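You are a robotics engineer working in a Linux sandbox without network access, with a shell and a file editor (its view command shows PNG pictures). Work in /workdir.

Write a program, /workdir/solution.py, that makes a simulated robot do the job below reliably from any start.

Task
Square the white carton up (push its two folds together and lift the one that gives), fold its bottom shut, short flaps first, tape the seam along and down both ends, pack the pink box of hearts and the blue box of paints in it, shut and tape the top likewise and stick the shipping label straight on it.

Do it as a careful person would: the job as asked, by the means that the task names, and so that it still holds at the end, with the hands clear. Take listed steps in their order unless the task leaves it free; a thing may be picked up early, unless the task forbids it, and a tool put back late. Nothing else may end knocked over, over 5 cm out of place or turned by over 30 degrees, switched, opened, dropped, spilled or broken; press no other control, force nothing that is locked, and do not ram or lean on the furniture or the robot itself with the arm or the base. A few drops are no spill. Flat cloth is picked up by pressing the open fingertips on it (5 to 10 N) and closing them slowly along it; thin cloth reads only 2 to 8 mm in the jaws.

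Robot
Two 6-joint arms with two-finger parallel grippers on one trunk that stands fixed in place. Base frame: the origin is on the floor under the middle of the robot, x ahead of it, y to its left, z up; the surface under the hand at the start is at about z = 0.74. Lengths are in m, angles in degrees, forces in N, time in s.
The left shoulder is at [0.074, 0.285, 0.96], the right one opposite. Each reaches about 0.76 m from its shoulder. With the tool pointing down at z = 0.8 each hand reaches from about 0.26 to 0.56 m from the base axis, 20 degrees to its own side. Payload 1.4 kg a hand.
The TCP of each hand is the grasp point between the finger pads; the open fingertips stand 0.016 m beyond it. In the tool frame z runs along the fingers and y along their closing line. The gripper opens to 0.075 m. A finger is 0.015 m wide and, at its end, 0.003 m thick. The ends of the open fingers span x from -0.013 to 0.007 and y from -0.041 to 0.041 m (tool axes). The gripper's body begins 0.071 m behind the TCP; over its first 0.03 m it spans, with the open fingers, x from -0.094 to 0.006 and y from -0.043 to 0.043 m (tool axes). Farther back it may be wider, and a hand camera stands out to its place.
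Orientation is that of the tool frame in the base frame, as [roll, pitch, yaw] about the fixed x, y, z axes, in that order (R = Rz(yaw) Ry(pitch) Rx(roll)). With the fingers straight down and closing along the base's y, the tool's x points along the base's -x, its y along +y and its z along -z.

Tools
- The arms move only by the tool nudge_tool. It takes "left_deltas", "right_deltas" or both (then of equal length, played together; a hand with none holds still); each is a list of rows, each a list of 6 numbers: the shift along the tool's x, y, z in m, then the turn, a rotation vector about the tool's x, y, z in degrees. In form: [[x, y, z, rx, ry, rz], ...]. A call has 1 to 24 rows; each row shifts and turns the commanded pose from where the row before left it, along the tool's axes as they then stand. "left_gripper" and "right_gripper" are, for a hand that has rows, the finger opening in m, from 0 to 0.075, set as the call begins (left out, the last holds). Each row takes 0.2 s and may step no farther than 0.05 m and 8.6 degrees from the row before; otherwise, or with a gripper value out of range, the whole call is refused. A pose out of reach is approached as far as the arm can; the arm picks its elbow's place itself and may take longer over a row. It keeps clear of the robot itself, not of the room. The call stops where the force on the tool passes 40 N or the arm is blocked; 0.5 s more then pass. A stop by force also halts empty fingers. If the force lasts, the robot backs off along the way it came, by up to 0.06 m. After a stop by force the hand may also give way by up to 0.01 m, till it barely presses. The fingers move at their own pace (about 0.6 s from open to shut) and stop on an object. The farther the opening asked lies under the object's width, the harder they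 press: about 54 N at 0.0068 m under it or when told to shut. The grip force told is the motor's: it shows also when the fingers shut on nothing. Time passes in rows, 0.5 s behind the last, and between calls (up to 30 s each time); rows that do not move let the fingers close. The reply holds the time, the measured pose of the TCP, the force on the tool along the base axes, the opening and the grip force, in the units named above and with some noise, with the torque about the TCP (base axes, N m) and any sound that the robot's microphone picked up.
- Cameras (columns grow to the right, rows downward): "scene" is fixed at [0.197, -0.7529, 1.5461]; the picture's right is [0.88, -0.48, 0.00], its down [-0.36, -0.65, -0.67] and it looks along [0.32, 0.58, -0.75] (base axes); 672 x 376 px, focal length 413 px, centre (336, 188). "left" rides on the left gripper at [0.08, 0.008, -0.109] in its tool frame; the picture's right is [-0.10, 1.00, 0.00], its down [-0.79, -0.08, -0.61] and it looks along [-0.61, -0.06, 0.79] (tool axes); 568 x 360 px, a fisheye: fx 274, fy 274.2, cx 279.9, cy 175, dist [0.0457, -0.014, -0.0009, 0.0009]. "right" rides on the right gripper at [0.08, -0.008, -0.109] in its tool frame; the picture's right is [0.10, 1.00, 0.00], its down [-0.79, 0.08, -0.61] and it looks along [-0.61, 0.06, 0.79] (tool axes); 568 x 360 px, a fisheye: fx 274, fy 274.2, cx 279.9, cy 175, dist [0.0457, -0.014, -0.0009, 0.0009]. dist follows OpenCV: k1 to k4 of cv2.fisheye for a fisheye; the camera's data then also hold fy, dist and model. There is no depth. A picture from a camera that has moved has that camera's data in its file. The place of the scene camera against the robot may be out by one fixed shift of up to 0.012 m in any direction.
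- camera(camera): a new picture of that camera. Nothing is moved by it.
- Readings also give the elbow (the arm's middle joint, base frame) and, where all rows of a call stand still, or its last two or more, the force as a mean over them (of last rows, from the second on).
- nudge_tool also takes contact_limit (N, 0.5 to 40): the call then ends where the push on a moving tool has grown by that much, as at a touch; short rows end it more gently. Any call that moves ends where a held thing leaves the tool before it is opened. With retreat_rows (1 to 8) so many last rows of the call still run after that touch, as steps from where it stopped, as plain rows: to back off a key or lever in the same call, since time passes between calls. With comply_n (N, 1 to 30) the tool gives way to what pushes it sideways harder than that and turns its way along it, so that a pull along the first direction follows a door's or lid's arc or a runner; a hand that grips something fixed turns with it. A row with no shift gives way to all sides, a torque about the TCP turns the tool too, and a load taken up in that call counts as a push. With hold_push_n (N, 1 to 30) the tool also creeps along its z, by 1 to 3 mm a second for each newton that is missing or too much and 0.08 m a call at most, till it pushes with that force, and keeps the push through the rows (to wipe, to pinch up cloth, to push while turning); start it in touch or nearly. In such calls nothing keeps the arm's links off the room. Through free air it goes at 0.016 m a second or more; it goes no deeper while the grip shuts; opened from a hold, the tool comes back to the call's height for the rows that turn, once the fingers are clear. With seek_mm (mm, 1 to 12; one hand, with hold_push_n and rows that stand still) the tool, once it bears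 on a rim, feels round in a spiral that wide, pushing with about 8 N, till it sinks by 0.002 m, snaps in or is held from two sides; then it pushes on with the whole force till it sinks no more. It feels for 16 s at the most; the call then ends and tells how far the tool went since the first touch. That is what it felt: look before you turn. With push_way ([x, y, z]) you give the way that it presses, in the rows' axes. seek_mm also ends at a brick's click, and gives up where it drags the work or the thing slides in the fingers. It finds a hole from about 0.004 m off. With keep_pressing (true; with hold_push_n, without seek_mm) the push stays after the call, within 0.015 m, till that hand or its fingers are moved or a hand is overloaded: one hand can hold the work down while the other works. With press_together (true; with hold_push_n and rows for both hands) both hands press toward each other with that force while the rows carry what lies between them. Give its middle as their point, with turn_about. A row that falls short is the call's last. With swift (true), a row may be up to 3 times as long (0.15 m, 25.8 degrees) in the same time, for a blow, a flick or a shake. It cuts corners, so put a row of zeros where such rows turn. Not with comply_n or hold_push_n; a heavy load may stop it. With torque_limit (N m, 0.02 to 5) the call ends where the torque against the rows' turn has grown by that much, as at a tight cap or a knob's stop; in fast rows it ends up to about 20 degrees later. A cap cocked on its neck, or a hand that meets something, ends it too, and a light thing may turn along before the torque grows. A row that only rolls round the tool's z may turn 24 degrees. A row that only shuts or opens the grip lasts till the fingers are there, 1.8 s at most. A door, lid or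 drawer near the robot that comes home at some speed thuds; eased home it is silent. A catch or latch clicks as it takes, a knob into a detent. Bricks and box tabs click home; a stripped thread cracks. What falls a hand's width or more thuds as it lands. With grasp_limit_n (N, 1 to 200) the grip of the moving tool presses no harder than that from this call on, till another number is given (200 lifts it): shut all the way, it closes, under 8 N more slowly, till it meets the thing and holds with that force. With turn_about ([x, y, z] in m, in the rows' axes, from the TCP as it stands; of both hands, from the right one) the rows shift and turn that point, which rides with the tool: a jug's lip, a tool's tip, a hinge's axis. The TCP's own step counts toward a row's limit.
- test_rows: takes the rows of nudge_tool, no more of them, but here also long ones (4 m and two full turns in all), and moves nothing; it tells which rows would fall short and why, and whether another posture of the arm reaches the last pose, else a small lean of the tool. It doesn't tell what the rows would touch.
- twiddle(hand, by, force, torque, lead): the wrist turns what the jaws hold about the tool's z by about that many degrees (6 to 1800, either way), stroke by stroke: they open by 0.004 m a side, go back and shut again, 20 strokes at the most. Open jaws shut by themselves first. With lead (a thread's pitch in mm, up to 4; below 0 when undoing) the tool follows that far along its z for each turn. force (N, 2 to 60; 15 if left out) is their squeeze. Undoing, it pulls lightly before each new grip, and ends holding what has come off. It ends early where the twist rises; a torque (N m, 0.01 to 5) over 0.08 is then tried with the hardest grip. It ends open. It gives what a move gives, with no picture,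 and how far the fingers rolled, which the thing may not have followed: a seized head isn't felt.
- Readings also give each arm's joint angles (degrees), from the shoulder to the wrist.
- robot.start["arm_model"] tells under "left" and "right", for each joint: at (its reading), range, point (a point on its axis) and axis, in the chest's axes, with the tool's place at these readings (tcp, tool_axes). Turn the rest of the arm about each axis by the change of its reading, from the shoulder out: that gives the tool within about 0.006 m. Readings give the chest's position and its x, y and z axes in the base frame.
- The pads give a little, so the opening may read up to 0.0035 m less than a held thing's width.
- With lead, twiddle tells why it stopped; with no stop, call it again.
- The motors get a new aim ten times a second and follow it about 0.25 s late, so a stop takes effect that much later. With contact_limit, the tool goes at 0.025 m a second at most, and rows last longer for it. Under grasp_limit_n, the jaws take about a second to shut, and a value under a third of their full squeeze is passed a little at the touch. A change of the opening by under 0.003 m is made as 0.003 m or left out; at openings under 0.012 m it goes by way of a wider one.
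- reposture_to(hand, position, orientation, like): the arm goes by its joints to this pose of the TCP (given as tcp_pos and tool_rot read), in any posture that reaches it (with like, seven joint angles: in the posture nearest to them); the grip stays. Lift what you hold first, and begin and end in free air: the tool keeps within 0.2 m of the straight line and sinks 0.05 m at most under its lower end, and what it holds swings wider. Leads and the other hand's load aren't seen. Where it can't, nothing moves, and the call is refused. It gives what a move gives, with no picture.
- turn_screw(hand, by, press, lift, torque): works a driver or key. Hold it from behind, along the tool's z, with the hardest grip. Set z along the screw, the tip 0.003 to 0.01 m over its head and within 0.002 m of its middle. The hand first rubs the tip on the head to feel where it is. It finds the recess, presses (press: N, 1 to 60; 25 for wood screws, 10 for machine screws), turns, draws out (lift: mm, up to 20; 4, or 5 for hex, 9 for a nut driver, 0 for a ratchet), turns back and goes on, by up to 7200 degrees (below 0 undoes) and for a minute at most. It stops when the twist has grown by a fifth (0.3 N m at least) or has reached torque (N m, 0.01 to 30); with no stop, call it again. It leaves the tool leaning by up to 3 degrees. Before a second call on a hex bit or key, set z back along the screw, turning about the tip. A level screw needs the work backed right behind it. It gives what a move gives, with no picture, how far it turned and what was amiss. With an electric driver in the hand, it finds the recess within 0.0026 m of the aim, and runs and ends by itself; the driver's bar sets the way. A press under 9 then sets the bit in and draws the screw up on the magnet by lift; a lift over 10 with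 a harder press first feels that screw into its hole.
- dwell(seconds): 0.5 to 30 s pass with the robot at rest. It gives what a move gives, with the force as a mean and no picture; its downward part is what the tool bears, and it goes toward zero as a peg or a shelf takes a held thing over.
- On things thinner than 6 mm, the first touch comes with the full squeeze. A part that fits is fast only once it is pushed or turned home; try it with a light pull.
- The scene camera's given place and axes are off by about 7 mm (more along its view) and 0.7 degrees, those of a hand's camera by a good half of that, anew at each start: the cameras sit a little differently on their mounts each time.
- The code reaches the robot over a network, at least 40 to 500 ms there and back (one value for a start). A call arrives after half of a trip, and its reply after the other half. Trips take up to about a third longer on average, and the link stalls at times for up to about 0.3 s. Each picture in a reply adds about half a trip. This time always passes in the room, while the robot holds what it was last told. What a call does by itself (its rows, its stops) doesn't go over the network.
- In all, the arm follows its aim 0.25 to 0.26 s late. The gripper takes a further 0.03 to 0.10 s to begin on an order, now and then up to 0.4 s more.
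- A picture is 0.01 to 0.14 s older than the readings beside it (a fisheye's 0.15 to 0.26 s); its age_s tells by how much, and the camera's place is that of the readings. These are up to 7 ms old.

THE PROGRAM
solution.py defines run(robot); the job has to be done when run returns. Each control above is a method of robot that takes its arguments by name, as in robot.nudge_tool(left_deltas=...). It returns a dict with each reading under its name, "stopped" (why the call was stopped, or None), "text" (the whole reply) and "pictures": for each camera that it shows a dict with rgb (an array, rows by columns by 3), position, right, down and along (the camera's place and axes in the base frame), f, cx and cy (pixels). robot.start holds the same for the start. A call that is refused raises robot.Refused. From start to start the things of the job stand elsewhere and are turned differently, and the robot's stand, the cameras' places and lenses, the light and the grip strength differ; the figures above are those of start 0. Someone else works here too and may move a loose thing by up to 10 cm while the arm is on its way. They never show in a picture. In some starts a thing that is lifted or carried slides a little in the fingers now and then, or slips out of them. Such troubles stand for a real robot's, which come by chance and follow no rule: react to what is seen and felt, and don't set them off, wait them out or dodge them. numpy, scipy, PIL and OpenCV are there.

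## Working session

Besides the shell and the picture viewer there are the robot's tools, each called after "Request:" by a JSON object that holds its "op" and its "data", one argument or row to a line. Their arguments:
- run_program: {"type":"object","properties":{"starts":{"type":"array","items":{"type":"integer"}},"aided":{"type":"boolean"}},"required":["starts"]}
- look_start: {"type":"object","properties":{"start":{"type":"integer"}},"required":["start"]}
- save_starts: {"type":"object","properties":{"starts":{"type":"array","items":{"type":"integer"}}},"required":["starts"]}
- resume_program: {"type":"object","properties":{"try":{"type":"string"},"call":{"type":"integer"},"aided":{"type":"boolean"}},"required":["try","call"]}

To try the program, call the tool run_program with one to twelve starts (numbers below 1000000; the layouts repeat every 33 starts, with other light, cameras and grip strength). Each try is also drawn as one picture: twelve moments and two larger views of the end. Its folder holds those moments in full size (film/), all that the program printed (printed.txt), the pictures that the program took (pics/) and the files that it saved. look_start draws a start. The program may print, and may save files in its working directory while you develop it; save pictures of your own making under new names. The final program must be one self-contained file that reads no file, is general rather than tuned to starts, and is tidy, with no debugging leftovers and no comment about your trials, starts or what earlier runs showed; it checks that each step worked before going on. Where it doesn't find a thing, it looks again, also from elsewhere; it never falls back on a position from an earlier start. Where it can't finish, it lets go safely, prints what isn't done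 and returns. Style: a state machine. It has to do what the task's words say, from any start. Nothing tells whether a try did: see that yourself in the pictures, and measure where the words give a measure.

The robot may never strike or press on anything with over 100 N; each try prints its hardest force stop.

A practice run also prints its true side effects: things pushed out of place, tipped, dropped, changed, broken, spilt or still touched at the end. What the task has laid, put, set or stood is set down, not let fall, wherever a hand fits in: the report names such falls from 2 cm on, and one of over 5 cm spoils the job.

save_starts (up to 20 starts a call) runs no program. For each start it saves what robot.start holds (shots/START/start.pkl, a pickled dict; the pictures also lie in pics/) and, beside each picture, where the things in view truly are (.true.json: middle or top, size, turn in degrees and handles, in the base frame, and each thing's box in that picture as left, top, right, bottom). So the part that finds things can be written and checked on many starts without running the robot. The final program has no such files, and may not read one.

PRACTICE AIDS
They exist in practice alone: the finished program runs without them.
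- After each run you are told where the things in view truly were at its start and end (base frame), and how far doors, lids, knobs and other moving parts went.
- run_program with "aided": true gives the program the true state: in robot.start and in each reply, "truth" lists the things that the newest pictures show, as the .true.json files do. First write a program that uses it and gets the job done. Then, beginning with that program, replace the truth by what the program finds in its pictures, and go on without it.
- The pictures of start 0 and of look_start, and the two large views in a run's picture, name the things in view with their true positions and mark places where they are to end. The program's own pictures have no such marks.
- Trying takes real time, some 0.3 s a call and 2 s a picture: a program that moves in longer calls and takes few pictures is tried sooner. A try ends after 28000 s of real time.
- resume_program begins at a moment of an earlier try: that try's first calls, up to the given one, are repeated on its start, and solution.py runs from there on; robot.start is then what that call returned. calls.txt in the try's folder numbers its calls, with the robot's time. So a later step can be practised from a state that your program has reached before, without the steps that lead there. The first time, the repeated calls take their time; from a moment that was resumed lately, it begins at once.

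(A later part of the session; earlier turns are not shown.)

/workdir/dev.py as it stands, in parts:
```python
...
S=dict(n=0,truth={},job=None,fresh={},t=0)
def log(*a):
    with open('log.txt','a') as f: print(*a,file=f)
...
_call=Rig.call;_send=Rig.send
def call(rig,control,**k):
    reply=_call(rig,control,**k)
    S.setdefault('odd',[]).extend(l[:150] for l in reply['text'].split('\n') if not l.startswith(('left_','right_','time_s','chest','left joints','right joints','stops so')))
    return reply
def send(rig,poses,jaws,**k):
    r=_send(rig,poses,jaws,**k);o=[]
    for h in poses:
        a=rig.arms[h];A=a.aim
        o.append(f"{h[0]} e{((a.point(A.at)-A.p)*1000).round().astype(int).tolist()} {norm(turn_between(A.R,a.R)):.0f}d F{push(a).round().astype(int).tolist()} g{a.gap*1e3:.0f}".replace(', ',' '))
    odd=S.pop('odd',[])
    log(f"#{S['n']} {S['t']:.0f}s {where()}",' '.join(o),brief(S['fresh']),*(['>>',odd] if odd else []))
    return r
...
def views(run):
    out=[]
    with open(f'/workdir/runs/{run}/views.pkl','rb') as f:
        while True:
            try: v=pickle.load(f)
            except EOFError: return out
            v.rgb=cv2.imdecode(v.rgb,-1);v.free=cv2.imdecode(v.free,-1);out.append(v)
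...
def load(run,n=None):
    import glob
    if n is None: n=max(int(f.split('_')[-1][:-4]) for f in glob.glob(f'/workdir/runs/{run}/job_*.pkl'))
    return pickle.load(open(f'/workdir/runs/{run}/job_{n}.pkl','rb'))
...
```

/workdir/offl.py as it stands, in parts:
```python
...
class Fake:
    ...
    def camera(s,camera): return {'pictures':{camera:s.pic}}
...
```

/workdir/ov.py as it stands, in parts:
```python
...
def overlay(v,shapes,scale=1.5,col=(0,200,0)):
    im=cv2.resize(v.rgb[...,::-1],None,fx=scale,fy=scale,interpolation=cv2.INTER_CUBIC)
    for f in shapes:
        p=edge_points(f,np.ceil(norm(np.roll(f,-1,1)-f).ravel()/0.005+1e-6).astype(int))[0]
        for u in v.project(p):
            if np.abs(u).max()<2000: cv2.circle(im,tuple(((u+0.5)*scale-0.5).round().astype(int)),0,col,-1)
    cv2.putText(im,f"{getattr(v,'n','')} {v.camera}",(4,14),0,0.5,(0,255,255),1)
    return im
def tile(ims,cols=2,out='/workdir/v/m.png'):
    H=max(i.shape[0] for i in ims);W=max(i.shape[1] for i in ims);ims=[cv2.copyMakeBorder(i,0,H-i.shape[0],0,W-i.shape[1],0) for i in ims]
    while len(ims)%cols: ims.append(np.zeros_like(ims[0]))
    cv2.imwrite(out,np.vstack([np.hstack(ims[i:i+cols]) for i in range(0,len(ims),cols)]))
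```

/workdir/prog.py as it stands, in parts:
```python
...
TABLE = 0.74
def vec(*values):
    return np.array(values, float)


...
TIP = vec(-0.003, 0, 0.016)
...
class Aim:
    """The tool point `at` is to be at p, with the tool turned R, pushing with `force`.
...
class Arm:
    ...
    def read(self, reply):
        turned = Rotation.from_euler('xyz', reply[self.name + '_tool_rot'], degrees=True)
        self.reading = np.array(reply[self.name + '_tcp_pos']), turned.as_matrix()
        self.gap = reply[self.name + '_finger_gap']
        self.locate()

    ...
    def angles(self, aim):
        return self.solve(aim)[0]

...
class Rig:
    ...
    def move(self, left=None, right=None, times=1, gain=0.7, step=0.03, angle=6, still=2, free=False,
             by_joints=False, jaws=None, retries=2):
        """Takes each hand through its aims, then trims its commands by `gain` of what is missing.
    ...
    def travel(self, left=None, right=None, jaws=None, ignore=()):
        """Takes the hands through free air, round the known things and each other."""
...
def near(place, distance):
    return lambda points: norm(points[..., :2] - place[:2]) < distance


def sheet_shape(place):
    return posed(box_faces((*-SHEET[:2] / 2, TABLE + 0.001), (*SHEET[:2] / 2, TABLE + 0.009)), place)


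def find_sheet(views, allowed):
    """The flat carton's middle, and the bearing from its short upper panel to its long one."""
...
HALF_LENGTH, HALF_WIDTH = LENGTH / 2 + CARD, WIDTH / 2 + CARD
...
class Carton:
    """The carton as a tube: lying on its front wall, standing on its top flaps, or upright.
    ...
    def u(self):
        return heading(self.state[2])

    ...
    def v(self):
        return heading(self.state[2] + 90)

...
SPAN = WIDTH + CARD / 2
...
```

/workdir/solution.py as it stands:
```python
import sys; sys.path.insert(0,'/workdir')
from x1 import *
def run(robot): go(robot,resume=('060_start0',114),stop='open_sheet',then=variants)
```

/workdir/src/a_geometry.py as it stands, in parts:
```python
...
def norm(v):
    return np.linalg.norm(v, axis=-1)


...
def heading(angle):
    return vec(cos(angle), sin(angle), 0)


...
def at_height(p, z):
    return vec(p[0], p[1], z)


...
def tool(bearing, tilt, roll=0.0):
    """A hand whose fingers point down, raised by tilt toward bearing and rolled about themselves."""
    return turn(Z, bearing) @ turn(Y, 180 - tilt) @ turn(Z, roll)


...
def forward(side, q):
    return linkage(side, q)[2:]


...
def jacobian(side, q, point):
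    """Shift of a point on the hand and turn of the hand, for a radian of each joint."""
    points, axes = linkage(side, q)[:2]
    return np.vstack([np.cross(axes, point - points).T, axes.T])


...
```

```bash
cd /workdir; ./lg | grep -v "F\[. . .\] g..* r \|s  r e" | cut -c1-130
```

```text
== #114 0s open_sheet
#116 163s  l e[-1 1 -2] 1d F[1 0 1] g0 BW=178 |351 -6 742 y-84 t0
#117 164s  l e[6 -1 2] 1d F[1 0 0] g0 BW=178 |351 -6 742 y-84 t0
#118 165s  l e[-1 7 -2] 1d F[0 -5 -7] g0 BW=178 |351 -6 742 y-84 t0
-- edge20
#122 173s  l e[0 3 -1] 1d F[1 -7 -6] g0 r e[1 7 2] 3d F[0 0 1] g60 BW=178 |351 -6 742 y-84 t0
#123 174s  l e[-4 -3 -1] 1d F[1 -6 -2] g0 r e[-3 16 -2] 1d F[-1 5 1] g60 BW=178 |351 -5 742 y-84 t0
#124 176s  l e[-5 0 -2] 1d F[2 -11 -3] g0 r e[0 20 0] 1d F[-1 9 1] g60 BW=178 |352 -1 743 y-84 t1
#125 177s  l e[-2 0 -2] 0d F[1 -13 -3] g0 r e[-2 20 -1] 1d F[-1 12 0] g60 BW=176 |352 -1 742 y-84 t0
#126 178s  l e[-2 0 -2] 0d F[2 -16 -2] g0 r e[-1 20 0] 1d F[-2 15 1] g60 BW=175 |352 -1 742 y-84 t0
#127 179s  l e[-2 0 -2] 0d F[2 -15 -2] g0 r e[-1 21 1] 0d F[-2 15 1] g60 BW=170 |352 -1 742 y-84 t0
#128 180s  l e[2 1 -1] 0d F[1 -4 -3] g0 r e[-8 20 -2] 0d F[-1 3 1] g60 BW=178 |352 -1 742 y-85 t0
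#129 182s  l e[-1 2 -1] 1d F[-1 0 -4] g0 r e[-2 -1 -2] 0d F[0 0 0] g60 BW=178 |352 -1 742 y-85 t0
-- edge35
#134 189s  l e[-2 2 -1] 1d F[1 -4 -4] g0 r e[0 3 3] 2d F[0 0 1] g60 BW=178 |352 -1 742 y-85 t0
#135 190s  l e[-1 -2 -1] 1d F[0 -5 -2] g0 r e[-9 25 4] 4d F[0 2 2] g60 BW=178 |351 -3 745 y-84 t2
#136 191s  l e[8 -8 6] 2d F[1 -5 -1] g0 r e[-12 53 6] 6d F[0 0 2] g60 BW=178 |357 -9 749 y-86 t3
#137 192s  l e[-5 -9 4] 2d F[1 -5 -1] g0 r e[-11 52 7] 7d F[0 0 3] g60 BW=178 |350 -12 742 y-84 t0
#138 194s  l e[4 -14 10] 4d F[1 -4 0] g0 r e[-11 51 9] 7d F[0 0 3] g60 BW=178 |350 -12 742 y-84 t0
#139 195s  l e[-6 -11 6] 3d F[1 -3 0] g0 r e[-7 43 9] 6d F[0 0 -1] g60 BW=178 |350 -12 742 y-84 t0
#140 196s  l e[-1 5 -3] 2d F[1 3 -2] g0 r e[6 -15 -8] 8d F[0 0 0] g60 BW=178 |350 -12 742 y-84 t0
#141 198s  l e[-3 1 -1] 0d F[0 0 -4] g0 r e[0 -1 -1] 0d F[0 0 0] g60 BW=178 |350 -12 742 y-84 t0
-- pad10
#146 208s  l e[0 -1 -1] 1d F[0 -1 -2] g0 r e[0 3 1] 2d F[0 1 0] g75 BW=178 |350 -10 742 y-84 t0
#147 209s  l e[-1 -1 -2] 1d F[0 -5 -2] g0 r e[-3 11 -1] 1d F[0 6 1] g75 BW=178 |350 -2 742 y-85 t0
#148 210s  l e[-3 2 -2] 1d F[2 -10 -3] g0 r e[-1 15 -2] 0d F[-1 10 2] g75 BW=178 |351 1 742 y-84 t0
#149 211s  l e[-5 2 -2] 1d F[2 -13 -3] g0 r e[-2 15 -3] 1d F[-1 13 3] g75 BW=178 |351 1 743 y-84 t0
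#150 212s  l e[-4 2 -2] 1d F[2 -17 -3] g0 r e[-1 14 -1] 1d F[-2 16 2] g75 BW=178 |351 1 744 y-84 t1
#151 214s  l e[-1 2 -2] 1d F[2 -16 -2] g0 r e[-1 14 1] 1d F[-1 17 1] g75 BW=178 |351 0 748 y-84 t3
#152 215s  l e[1 2 -1] 1d F[1 -5 -3] g0 r e[-4 15 -1] 0d F[0 4 2] g75 BW=178 |350 1 742 y-85 t0
#153 216s  l e[1 2 -1] 0d F[0 -1 -4] g0 r e[-1 2 -1] 1d F[0 -1 1] g75 BW=178 |350 0 742 y-85 t0
-- shut0
#158 223s  l e[0 2 -1] 0d F[0 -4 -4] g0 r e[2 5 0] 2d F[0 1 1] g0 BW=178 |350 0 742 y-85 t0
#159 224s  l e[0 1 -2] 1d F[0 -7 -3] g0 r e[2 12 -1] 1d F[-1 6 1] g0 BW=178 |350 -1 742 y-84 t0
#160 226s  l e[-2 1 -2] 1d F[1 -11 -3] g0 r e[0 12 -3] 1d F[-1 10 3] g0 BW=178 |350 0 742 y-85 t0
#161 227s  l e[-1 1 -2] 1d F[1 -14 -3] g0 r e[0 12 -2] 1d F[-1 13 3] g0 BW=178 |349 0 743 y-85 t1
#162 228s  l e[-2 1 -2] 1d F[2 -16 -2] g0 r e[-1 11 -1] 1d F[-2 16 3] g0 BW=178 |349 0 744 y-85 t1
#163 229s  l e[-1 1 -2] 1d F[2 -16 -2] g0 r e[0 12 1] 1d F[-2 16 1] g0 BW=178 |349 -1 748 y-85 t3
#164 231s  l e[3 1 0] 1d F[1 -5 -2] g0 r e[-7 11 0] 1d F[0 4 2] g0 BW=178 |346 -1 742 y-86 t0
#165 232s  l e[2 2 -1] 1d F[-1 -1 -5] g0 r e[0 -1 0] 0d F[0 0 0] g0 BW=178 |346 -1 742 y-85 t0
-- shut edge
#170 241s  l e[0 0 -1] 0d F[0 -2 -3] g0 r e[1 4 2] 3d F[0 0 0] g0 BW=178 |346 -2 742 y-85 t0
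#171 242s  l e[1 0 -1] 1d F[0 -6 -2] g0 r e[-3 18 0] 2d F[0 4 0] g0 BW=178 |345 -3 742 y-85 t0
#172 244s  l e[-2 -10 5] 2d F[1 -4 -1] g0 r e[-9 60 5] 7d F[0 0 4] g0 BW=178 |344 -12 742 y-84 t0
#173 245s  l e[-2 -10 6] 3d F[1 -5 -1] g0 r e[-6 56 6] 8d F[0 1 2] g0 BW=178 |344 -12 742 y-84 t0
#174 246s  l e[-2 -11 7] 3d F[1 -5 0] g0 r e[-5 55 6] 8d F[0 0 3] g0 BW=178 |344 -12 742 y-84 t0
#175 247s  l e[-1 -10 7] 3d F[1 -3 0] g0 r e[-4 45 4] 6d F[0 0 1] g0 BW=178 |344 -12 742 y-84 t0
#176 249s  l e[2 4 -3] 1d F[0 4 -1] g0 r e[2 -15 -1] 8d F[0 0 -1] g0 BW=178 |344 -12 742 y-84 t0
#177 250s  l e[1 1 -1] 1d F[0 0 -3] g0 r e[1 0 0] 0d F[0 0 0] g0 BW=178 |344 -12 742 y-84 t0
```

```bash
cd /workdir
cat > x1.py <<'E'
from dev import *
def variants(job):
    rig,H,sc=job.rig,job.handling,job.scene
    place=sc.places['sheet'];flat=Carton('lying', np.r_[place - (SPAN / 2) * heading(place[2]), 2, np.zeros(4)]);u=flat.u
    def stop(out=0,up=0,push=0): return Aim(at_height(flat.at(-HALF_LENGTH-0.002-out),TABLE+0.002+up),tool(place[2],38,-90),force=push*u-4*Z*(up==0))
    rig.travel(left=stop(0.01,0.04),jaws={'left':0});rig.move(left=stop(0.008,0.008));rig.move(left=stop(0.004),gain=0.3)
    for name,tau,roll,g,up in (('edge26',26,0,0.06,0),('g12',30,90,0.012,0),('g20',20,90,0.02,0),('g12low',22,90,0.012,0),('g12high',37,90,0.012,0)):
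        log('--',name);R=tool(place[2]+180,tau,roll);side=np.sign(u@R[:,1])
        at=vec(-0.013,0,0.016) if roll==0 else TIP-side*(g/2+0.003)*Y
        low=min((R@(vec(x,y,0.016)-at))[2] for x in(-0.013,0.007) for y in(-g/2-0.003,g/2+0.003))
        def c(lift=0,push=0,out=0,down=0): return Aim(at_height(flat.at(HALF_LENGTH+SPAN-0.008+out),TABLE-low+lift),R,at,-push*u-down*Z,u if push else None)
        rig.travel(right=c(0.04,out=0.02),jaws={'right':g});rig.move(right=c(0.008,out=0.02));rig.move(right=c(out=0.018,down=2),gain=0.3)
        rig.move(stop(push=1),c(push=3,down=2),gain=0.3,angle=2)
        rig.move(stop(push=6),c(push=7,down=1),gain=0.3,angle=2)
        for p,l in ((7,0.008),(10,0.012),(13,0.014),(16,0.016),(16,0.026)): rig.move(stop(push=p-1),c(l,p),gain=0.4,angle=2)
        rig.move(stop(push=3),c(0.003,4),gain=0)
        rig.move(stop(),c(0.003,out=0.03),free=True);rig.move(right=c(0.05,out=0.03),free=True)
E
```

```text
(no output)
```

Request:
{"op": "resume_program", "data": {
  "try": "060_start0",
  "call": 114,
  "aided": true
}}

```text
start 0: the program crashed; ended at 172 s after 8 calls; force stops 1, the hardest at 40 N; side effects: ro carton right is still touched; picture: runs/063_start0/film.png
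truly, at the start (base frame, m): white carton middle [0.342, -0.257, 0.742], turned -59.0 degrees; pink box of hearts middle [0.338, 0.001, 0.76], turned -50.0 degrees; white carton inside top [0.303, -0.28, 0.813], turned -59.0 degrees; blue box of paints middle [0.336, 0.182, 0.757], turned -81.0 degrees; shipping label middle [0.553, 0.025, 0.815], turned -111.0 degrees; white carton front bottom flap middle [0.268, -0.302, 0.742], turned to 0.0 degrees (shut 90.0, open 0.0); white carton left bottom flap middle [0.255, -0.274, 0.748], turned to 0.0 degrees (shut 90.0, open 0.0); white carton left wall middle [0.326, -0.231, 0.748], turned to 2.0 degrees (shut 90.0, open 0.0); white carton back bottom flap middle [0.34, -0.421, 0.751], turned to 0.0 degrees (shut 90.0, open 0.0); white carton back wall middle [0.414, -0.377, 0.751], turned to 178.0 degrees (shut 90.0, open 0.0); white carton left top flap middle [0.397, -0.189, 0.748], turned to 0.0 degrees (shut 90.0, open 0.0); white carton front top flap middle [0.416, -0.213, 0.742], turned to 0.0 degrees (shut 90.0, open 0.0); white carton back top flap middle [0.488, -0.332, 0.751], turned to 0.0 degrees (shut 90.0, open 0.0); red tape gun middle [0.397, -0.605, 0.769], turned 9.0 degrees; label feeder middle [0.583, 0.013, 0.777], turned -111.0 degrees; carton leaflet middle [0.742, -0.31, 0.873], turned -87.0 degrees
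truly, at the end (base frame, m): white carton middle [0.35, -0.009, 0.742], turned -84.0 degrees; pink box of hearts middle [0.395, 0.326, 0.76], turned -179.0 degrees; white carton inside top [0.306, -0.014, 0.813], turned -84.0 degrees; blue box of paints middle [0.266, 0.325, 0.757], turned -126.0 degrees; shipping label middle [0.553, 0.025, 0.815], turned -111.0 degrees; white carton left wall middle [0.347, 0.021, 0.748], turned to 2.0 degrees (shut 90.0, open 0.0); white carton right wall middle [0.367, -0.178, 0.744], turned to 2.0 degrees (shut 90.0, open 0.0); white carton back wall middle [0.364, -0.148, 0.751], turned to 178.0 degrees (shut 90.0, open 0.0); white carton right bottom flap middle [0.285, -0.187, 0.744], turned to 0.1 degrees (shut 90.0, open 0.0); white carton left top flap middle [0.429, 0.029, 0.748], turned to 0.0 degrees (shut 90.0, open 0.0); white carton left bottom flap middle [0.265, 0.012, 0.748], turned to 0.0 degrees (shut 90.0, open 0.0); white carton right top flap middle [0.449, -0.17, 0.744], turned to 0.1 degrees (shut 90.0, open 0.0); white carton back bottom flap middle [0.278, -0.157, 0.751], turned to 0.0 degrees (shut 90.0, open 0.0); white carton front top flap middle [0.436, 0.0, 0.742], turned to 0.1 degrees (shut 90.0, open 0.0); white carton front bottom flap middle [0.264, -0.018, 0.742], turned to 0.2 degrees (shut 90.0, open 0.0); white carton back top flap middle [0.45, -0.139, 0.751], turned to 0.0 degrees (shut 90.0, open 0.0)
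truly, parts that move: white carton front bottom flap turns from 90 (shut) to 0 (open) degrees: 0 at the start, 0 to 0.2 on the way, 0.2 at the end; white carton left bottom flap turns from 90 (shut) to 0 (open) degrees: 0 at the start, 0 to 0 on the way, 0 at the end; white carton left wall turns from 90 (shut) to 0 (open) degrees: 2 at the start, 2 to 2 on the way, 2 at the end; white carton back bottom flap turns from 90 (shut) to 0 (open) degrees: 0 at the start, 0 to 0 on the way, 0 at the end; white carton back wall turns from 90 (shut) to 0 (open) degrees: 178 at the start, 178 to 178 on the way, 178 at the end; white carton left top flap turns from 90 (shut) to 0 (open) degrees: 0 at the start, 0 to 0 on the way, 0 at the end; white carton front top flap turns from 90 (shut) to 0 (open) degrees: 0 at the start, 0 to 0.1 on the way, 0.1 at the end; white carton back top flap turns from 90 (shut) to 0 (open) degrees: 0 at the start, 0 to 0 on the way, 0 at the end
Traceback (most recent call last):
  File "solution.py", line 3, in run
    def run(robot): go(robot,resume=('060_start0',114),stop='open_sheet',then=variants)
                    ~~^^^^^^^^^^^^^^^^^^^^^^^^^^^^^^^^^^^^^^^^^^^^^^^^^^^^^^^^^^^^^^^^^
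  File "/workdir/dev.py", line 91, in go
    if then: then(job);save(job,None)
             ~~~~^^^^^
  File "/workdir/x1.py", line 14, in variants
    rig.move(stop(push=6),c(push=7,down=1),gain=0.3,angle=2)
    ~~~~~~~~^^^^^^^^^^^^^^^^^^^^^^^^^^^^^^^^^^^^^^^^^^^^^^^^
  File "/workdir/prog.py", line 466, in move
    return self.after_stop(stopped, retries, gain=gain, step=step, jaws=jaws)
           ~~~~~~~~~~~~~~~^^^^^^^^^^^^^^^^^^^^^^^^^^^^^^^^^^^^^^^^^^^^^^^^^^^
  File "/workdir/prog.py", line 489, in after_stop
    raise Setback(reason)
prog.Setback: stopped in row 3 (left hand): the force on the tool passed its limit at 40 N (the readings are from after the stop); the commanded pose is now the measured one
```

```bash
cd /workdir; ./lg | grep -v "s  r e" | cut -c1-130
```

```text
== #114 0s open_sheet
#115 161s  l e[-5 2 -2] 1d F[0 0 1] g0 BW=178 |351 -6 742 y-84 t0
#116 162s  l e[0 0 1] 0d F[0 0 0] g0 BW=178 |351 -6 742 y-84 t0
#117 163s  l e[-3 6 -2] 1d F[1 -3 -6] g0 BW=178 |351 -6 742 y-84 t0
-- edge26
#121 171s  l e[-4 8 -1] 2d F[1 -8 -10] g0 r e[-3 -7 0] 2d F[0 0 2] g60 BW=178 |351 -6 742 y-84 t0
#122 172s  l e[1 -1 1] 1d F[0 2 1] g0 r e[-5 1 -1] 2d F[0 0 0] g60 BW=178 |350 -9 742 y-84 t0 >> ['stopped in row 3 (left hand): t
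```

```bash
cd /workdir; ls runs/063_start0; tail -4 runs/063_start0/calls.txt | cut -c1-1500; python3 - <<'E'
from dev import *
job=load('060_start0',114)[0];a=job.left
for tilt in(38,50):
  A=Aim(vec(0.34,0.1,0.742),tool(-84,tilt,-90));q=a.angles(A);J=jacobian(1,q,forward(1,q)[0]);print(q);print(np.linalg.inv(J.T)[:3].round(1))
E
```

```text
calls.txt
film
film.png
job_114.pkl
log.txt
pics
printed.txt
solution.py
119 168.8 s nudge_tool
120 170.1 s nudge_tool
121 171.3 s nudge_tool
122 172.3 s nudge_tool
[ 14.849  36.621 126.702   1.262  54.866  25.798]
[[-0.8  2.1 -4.7  3.2 -0.2 -0.9]
 [-3.  -0.4  0.5  1.9 -0.8 -3.5]
 [ 0.  -3.5  0.1  3.5 -0.   0. ]]
[ 10.202  41.152 129.441  -8.86   42.64   24.325]
[[-0.6  1.6 -4.7  3.6 -0.2 -0.8]
 [-3.1 -0.2 -0.2  3.6 -1.  -4.4]
 [-0.  -3.9  0.6  3.3  0.   0. ]]
```

```bash
cd /workdir; python3 - <<'E'
s=open('dev.py').read()
s=s.replace("    reply=_call(rig,control,**k)\n","    reply=_call(rig,control,**k);S['reply']=reply\n")
s=s.replace("""g{a.gap*1e3:.0f}".replace""","""R{norm(np.array(S['reply'][h+'_contact_force'])):.0f} g{a.gap*1e3:.0f}".replace""")
open('dev.py','w').write(s)
s=open('x1.py').read()
s=s.replace("""        rig.move(stop(push=1),c(push=3,down=2),gain=0.3,angle=2)
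        rig.move(stop(push=6),c(push=7,down=1),gain=0.3,angle=2)
        for p,l in ((7,0.008),(10,0.012),(13,0.014),(16,0.016),(16,0.026)): rig.move(stop(push=p-1),c(l,p),gain=0.4,angle=2)
        rig.move(stop(push=3),c(0.003,4),gain=0)
""","""        try:
            rig.move(stop(push=1),c(push=3,down=2),gain=0.3,angle=2);log(S['reply']['left_contact_force'],S['reply']['left_ft_torque'])
            rig.move(stop(push=6),c(push=7,down=1),gain=0.3,angle=2);log(S['reply']['left_contact_force'],S['reply']['left_ft_torque'])
            for p,l in ((7,0.008),(10,0.012),(13,0.014),(16,0.016),(16,0.026)): rig.move(stop(push=p-1),c(l,p),gain=0.4,angle=2)
            rig.move(stop(push=3),c(0.003,4),gain=0)
        except Setback as e: log('STOP',e)
""")
open('x1.py','w').write(s)
E
```

```text
(no output)
```

Request:
{"op": "resume_program", "data": {
  "try": "060_start0",
  "call": 114,
  "aided": true
}}

```text
start 0: the program ran to its end; ended at 245 s after 62 calls; force stops 1, the hardest at 40 N; side effects: none; picture: runs/064_start0/film.png
truly, at the start (base frame, m): white carton middle [0.342, -0.257, 0.742], turned -59.0 degrees; pink box of hearts middle [0.338, 0.001, 0.76], turned -50.0 degrees; white carton inside top [0.303, -0.28, 0.813], turned -59.0 degrees; blue box of paints middle [0.336, 0.182, 0.757], turned -81.0 degrees; shipping label middle [0.553, 0.025, 0.815], turned -111.0 degrees; white carton front bottom flap middle [0.268, -0.302, 0.742], turned to 0.0 degrees (shut 90.0, open 0.0); white carton left bottom flap middle [0.255, -0.274, 0.748], turned to 0.0 degrees (shut 90.0, open 0.0); white carton left wall middle [0.326, -0.231, 0.748], turned to 2.0 degrees (shut 90.0, open 0.0); white carton back bottom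 flap middle [0.34, -0.421, 0.751], turned to 0.0 degrees (shut 90.0, open 0.0); white carton back wall middle [0.414, -0.377, 0.751], turned to 178.0 degrees (shut 90.0, open 0.0); white carton left top flap middle [0.397, -0.189, 0.748], turned to 0.0 degrees (shut 90.0, open 0.0); white carton front top flap middle [0.416, -0.213, 0.742], turned to 0.0 degrees (shut 90.0, open 0.0); white carton back top flap middle [0.488, -0.332, 0.751], turned to 0.0 degrees (shut 90.0, open 0.0); red tape gun middle [0.397, -0.605, 0.769], turned 9.0 degrees; label feeder middle [0.583, 0.013, 0.777], turned -111.0 degrees; carton leaflet middle [0.742, -0.31, 0.873], turned -87.0 degrees
truly, at the end (base frame, m): white carton middle [0.359, -0.044, 0.742], turned -86.0 degrees; pink box of hearts middle [0.395, 0.326, 0.76], turned -179.0 degrees; white carton inside top [0.315, -0.047, 0.813], turned -86.0 degrees; blue box of paints middle [0.266, 0.325, 0.757], turned -126.0 degrees; shipping label middle [0.553, 0.025, 0.815], turned -111.0 degrees; white carton right wall middle [0.372, -0.214, 0.744], turned to 2.0 degrees (shut 90.0, open 0.0); white carton left wall middle [0.357, -0.014, 0.748], turned to 2.0 degrees (shut 90.0, open 0.0); white carton back wall middle [0.369, -0.184, 0.751], turned to 178.0 degrees (shut 90.0, open 0.0); white carton left bottom flap middle [0.275, -0.02, 0.748], turned to 0.0 degrees (shut 90.0, open 0.0); white carton right bottom flap middle [0.289, -0.22, 0.744], turned to 0.0 degrees (shut 90.0, open 0.0); white carton left top flap middle [0.439, -0.008, 0.748], turned to 0.0 degrees (shut 90.0, open 0.0); white carton back top flap middle [0.456, -0.178, 0.75], turned to 0.1 degrees (shut 90.0, open 0.0); white carton back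 bottom flap middle [0.283, -0.19, 0.75], turned to 0.1 degrees (shut 90.0, open 0.0); white carton front bottom flap middle [0.273, -0.05, 0.742], turned to 0.4 degrees (shut 90.0, open 0.0); white carton front top flap middle [0.446, -0.038, 0.742], turned to 0.2 degrees (shut 90.0, open 0.0); label feeder middle [0.583, 0.013, 0.777], turned -111.0 degrees
truly, parts that move: white carton front bottom flap turns from 90 (shut) to 0 (open) degrees: 0 at the start, 0 to 0.4 on the way, 0.4 at the end; white carton left bottom flap turns from 90 (shut) to 0 (open) degrees: 0 at the start, 0 to 0 on the way, 0 at the end; white carton left wall turns from 90 (shut) to 0 (open) degrees: 2 at the start, 2 to 13.5 on the way, 2 at the end; white carton back bottom flap turns from 90 (shut) to 0 (open) degrees: 0 at the start, 0 to 0.1 on the way, 0.1 at the end; white carton back wall turns from 90 (shut) to 0 (open) degrees: 178 at the start, 166.5 to 178 on the way, 178 at the end; white carton left top flap turns from 90 (shut) to 0 (open) degrees: 0 at the start, 0 to 0 on the way, 0 at the end; white carton front top flap turns from 90 (shut) to 0 (open) degrees: 0 at the start, 0 to 0.2 on the way, 0.2 at the end; white carton back top flap turns from 90 (shut) to 0 (open) degrees: 0 at the start, 0 to 0.1 on the way, 0.1 at the end
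```

```bash
cd /workdir; ./lg | grep -v "s  r e" | cut -c1-130
```

```text
== #114 0s open_sheet
#115 161s  l e[-3 2 -1] 1d F[0 0 0] R2 g0 BW=178 |351 -6 742 y-84 t0
#116 162s  l e[1 1 1] 0d F[0 -1 0] R2 g0 BW=178 |351 -6 742 y-84 t0
#117 163s  l e[-3 5 -2] 1d F[0 -3 -6] R11 g0 BW=178 |351 -6 742 y-84 t0
-- edge26
#121 171s  l e[-3 9 -1] 2d F[1 -8 -10] R14 g0 r e[-4 -6 0] 2d F[0 0 0] R2 g60 BW=178 |351 -6 742 y-84 t0
[-3.8, 8.7, 10.4] [0.04, -0.13, 0.03]
#122 172s  l e[1 -1 -2] 1d F[1 -8 -4] R7 g0 r e[-4 7 0] 2d F[0 4 0] R7 g60 BW=178 |351 -5 742 y-84 t0
[-2.6, 6.2, 1.4] [0.06, 0.04, 0.01]
#123 174s  l e[1 0 -2] 1d F[1 -7 -4] R6 g0 r e[0 9 1] 1d F[0 7 -1] R8 g60 BW=178 |351 -5 744 y-85 t1
#124 175s  l e[1 0 -2] 1d F[1 -10 -3] R7 g0 r e[0 9 -1] 1d F[-1 10 0] R10 g60 BW=178 |351 -5 745 y-85 t2
#125 176s  l e[0 0 -2] 1d F[1 -13 -2] R10 g0 r e[1 9 0] 1d F[-1 13 0] R11 g60 BW=175 |351 -4 744 y-85 t1
#126 177s  l e[-1 1 -2] 1d F[2 -16 -2] R13 g0 r e[-1 10 0] 1d F[-1 16 2] R15 g60 BW=172 |351 -4 742 y-85 t0
#127 178s  l e[-1 1 -2] 1d F[2 -15 -1] R14 g0 r e[1 12 2] 0d F[-1 16 0] R13 g60 BW=167 |351 -4 742 y-84 t0
#128 180s  l e[0 1 -1] 1d F[0 -4 -2] R4 g0 r e[0 12 0] 0d F[0 5 -1] R6 g60 BW=177 |351 -3 742 y-85 t0
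#129 181s  l e[0 1 -2] 0d F[0 0 -4] R2 g0 r e[2 -2 0] 0d F[0 0 -1] R4 g60 BW=178 |351 -3 742 y-85 t0
-- g12
#134 190s  l e[0 2 -1] 0d F[0 -2 -4] R1 g0 r e[-2 -6 1] 2d F[0 -1 1] R1 g12 BW=178 |351 -3 742 y-85 t0
[1.1, 0.0, 1.0] [0.0, -0.01, -0.02]
#135 191s  l e[-1 1 -2] 1d F[1 -6 -3] R7 g0 r e[-5 4 0] 2d F[0 5 0] R7 g12 BW=178 |352 -3 742 y-84 t0
[-0.5, 6.1, 2.9] [0.05, 0.0, -0.02]
#136 192s  l e[-1 1 -2] 0d F[1 -6 -3] R6 g0 r e[1 6 -2] 1d F[0 7 0] R10 g11 BW=178 |354 -3 744 y-83 t1
#137 194s  l e[-1 1 -2] 1d F[1 -9 -2] R8 g0 r e[2 6 1] 1d F[-1 10 0] R9 g11 BW=178 |354 -3 746 y-83 t2
#138 195s  l e[4 -27 16] 8d F[0 -2 -1] R1 g0 r e[-19 54 21] 12d F[1 -1 2] R1 g12 BW=178 |354 -20 742 y-85 t0
#139 196s  l e[4 -26 15] 7d F[0 -1 0] R2 g0 r e[-10 61 20] 10d F[0 2 -2] R1 g12 BW=178 |354 -20 742 y-85 t0
#140 197s  l e[0 -18 9] 5d F[0 0 1] R1 g0 r e[-7 48 13] 6d F[0 0 0] R2 g12 BW=178 |354 -20 742 y-85 t0
#141 199s  l e[-1 13 -3] 3d F[0 2 -3] R6 g0 r e[2 4 0] 4d F[0 -2 -4] R8 g12 BW=178 |355 -22 745 y-85 t2
#142 200s  l e[-2 8 -1] 2d F[0 -4 -6] R12 g0 r e[2 2 3] 1d F[0 0 -2] R4 g12 BW=178 |358 -53 745 y-85 t2
-- g20
#147 207s  l e[-2 8 -2] 2d F[0 -5 -6] R12 g0 r e[-2 -13 5] 1d F[1 3 -4] R10 g20 BW=178 |359 -48 745 y-86 t2
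[-3.4, 6.8, 8.9] [0.03, -0.13, 0.05]
#148 208s  l e[0 2 -2] 1d F[0 2 1] R1 g0 r e[-5 5 7] 4d F[0 -2 4] R3 g20 BW=178 |354 -24 745 y-85 t2 >> ['stopped in row 3 (left h
STOP stopped in row 3 (left hand): the force on the tool passed its limit at 40 N (the readings are from after the stop); the comm
#149 210s  l e[0 2 -1] 0d F[0 -1 -5] R2 g0 r e[3 -15 0] 3d F[0 4 -3] R2 g20 BW=178 |355 -35 742 y-85 t0
-- g12low
#154 216s  l e[-1 2 -1] 1d F[0 -2 -4] R2 g0 r e[0 -14 1] 2d F[0 5 -3] R2 g12 BW=178 |353 -21 742 y-85 t0
[-1.8, -0.8, 1.1] [-0.05, -0.03, 0.04]
#155 217s  l e[-2 0 -1] 1d F[1 -6 -3] R3 g0 r e[-7 2 1] 3d F[0 7 -1] R5 g12 BW=178 |350 -4 742 y-86 t0
[-0.6, 2.5, 1.6] [0.05, 0.0, -0.02]
#156 218s  l e[-1 3 -2] 1d F[1 -7 -3] R4 g0 r e[0 7 -2] 0d F[-1 10 -2] R8 g11 BW=178 |351 -2 743 y-85 t1
#157 220s  l e[-1 3 -2] 1d F[1 -10 -3] R8 g0 r e[-2 7 -2] 0d F[-1 14 -3] R13 g11 BW=178 |351 -1 744 y-85 t1
#158 221s  l e[-2 3 -2] 1d F[2 -14 -3] R12 g0 r e[2 8 0] 1d F[-1 17 -2] R13 g11 BW=173 |352 -1 742 y-84 t0
#159 222s  l e[-2 3 -3] 1d F[2 -17 -3] R14 g0 r e[-1 8 -1] 1d F[-2 20 -2] R16 g10 BW=172 |351 -1 742 y-85 t0
#160 223s  l e[-2 3 -3] 1d F[2 -17 -3] R15 g0 r e[2 10 3] 0d F[-1 19 -2] R15 g11 BW=166 |352 -1 742 y-84 t0
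#161 225s  l e[0 3 -1] 1d F[1 -6 -3] R5 g0 r e[0 8 -2] 1d F[0 8 -2] R8 g11 BW=178 |352 -1 742 y-85 t0
#162 226s  l e[1 3 -1] 1d F[0 -1 -5] R3 g0 r e[3 -15 -1] 3d F[0 4 -2] R3 g12 BW=178 |352 -1 742 y-85 t0
-- g12high
#167 233s  l e[0 3 -1] 1d F[0 -2 -5] R2 g0 r e[0 -17 0] 1d F[0 6 -4] R1 g12 BW=178 |352 -1 742 y-85 t0
[1.1, 0.6, 1.8] [-0.04, -0.02, 0.04]
#168 234s  l e[-1 -3 0] 1d F[0 -4 -2] R1 g0 r e[-4 -1 4] 3d F[0 6 -1] R3 g12 BW=178 |352 -7 742 y-84 t0
[-1.1, 0.3, 0.6] [0.06, 0.0, -0.03]
#169 236s  l e[-1 -2 0] 0d F[0 -4 -2] R1 g0 r e[-10 19 7] 4d F[1 6 -1] R4 g12 BW=178 |352 -7 742 y-84 t0
#170 237s  l e[-3 -5 2] 1d F[1 -6 -2] R2 g0 r e[-14 49 8] 5d F[1 5 1] R4 g12 BW=178 |351 -10 743 y-84 t1
#171 238s  l e[3 -11 6] 3d F[1 -6 -1] R2 g0 r e[-10 48 10] 5d F[1 5 1] R3 g12 BW=178 |355 -17 745 y-85 t2
#172 239s  l e[0 -16 10] 5d F[1 -7 -2] R2 g0 r e[-8 47 11] 6d F[1 4 2] R1 g12 BW=178 |355 -18 742 y-86 t0
#173 240s  l e[0 -15 10] 4d F[2 -5 -2] R1 g0 r e[-6 41 11] 5d F[1 3 0] R3 g12 BW=178 |355 -18 742 y-86 t0
#174 242s  l e[-1 4 -3] 1d F[0 3 -2] R6 g0 r e[5 1 0] 4d F[1 2 -5] R7 g12 BW=178 |355 -20 745 y-86 t2
#175 244s  l e[-1 2 -2] 1d F[0 0 -3] R2 g0 r e[4 -15 1] 3d F[1 5 -3] R3 g12 BW=178 |359 -44 742 y-86 t0
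```

```bash
cd /workdir; cat >> dev.py <<'E'
_fit=prog.fit
def fit(shape,guess,spread,views,colour,*a,**k):
    f=_fit(shape,guess,spread,views,colour,*a,**k)
    if S['job']: log(f"   fit {colour} {''.join(v.camera[0] for v in views)[:6]} s{f.support:.2f}",(f.state*np.r_[1e3,1e3,np.ones(len(f.state)-2)]).round(0).astype(int).tolist(),'+-',(f.doubt*np.r_[1e3,1e3,np.ones(len(f.state)-2)]).round(1).tolist()[:4])
    return f
prog.fit=fit
E
python3 - <<'E'
from ov import *
V=views('060_start27');job=load('060_start27',204)[0];P=job.scene.places['sheet'];print(P)
W=[v for v in V if 208<=v.n<=210]
f=find_sheet(W,near(P,0.13));print(f)
print(fit(sheet_shape,P,(0.01,0.01,4),W,'white'))
tile([overlay(v,[sheet_shape(f.state)],1.0) for v in W])
E
```

```text
[  0.37   -0.08  -84.248]
Fit(state=array([  0.369,  -0.083, -84.023]), support=np.float64(0.5638766519823789), doubt=array([0.   , 0.001, 0.208]))
Fit(state=array([  0.369,  -0.082, -84.053]), support=np.float64(0.5638766519823789), doubt=array([0.   , 0.001, 0.208]))
```

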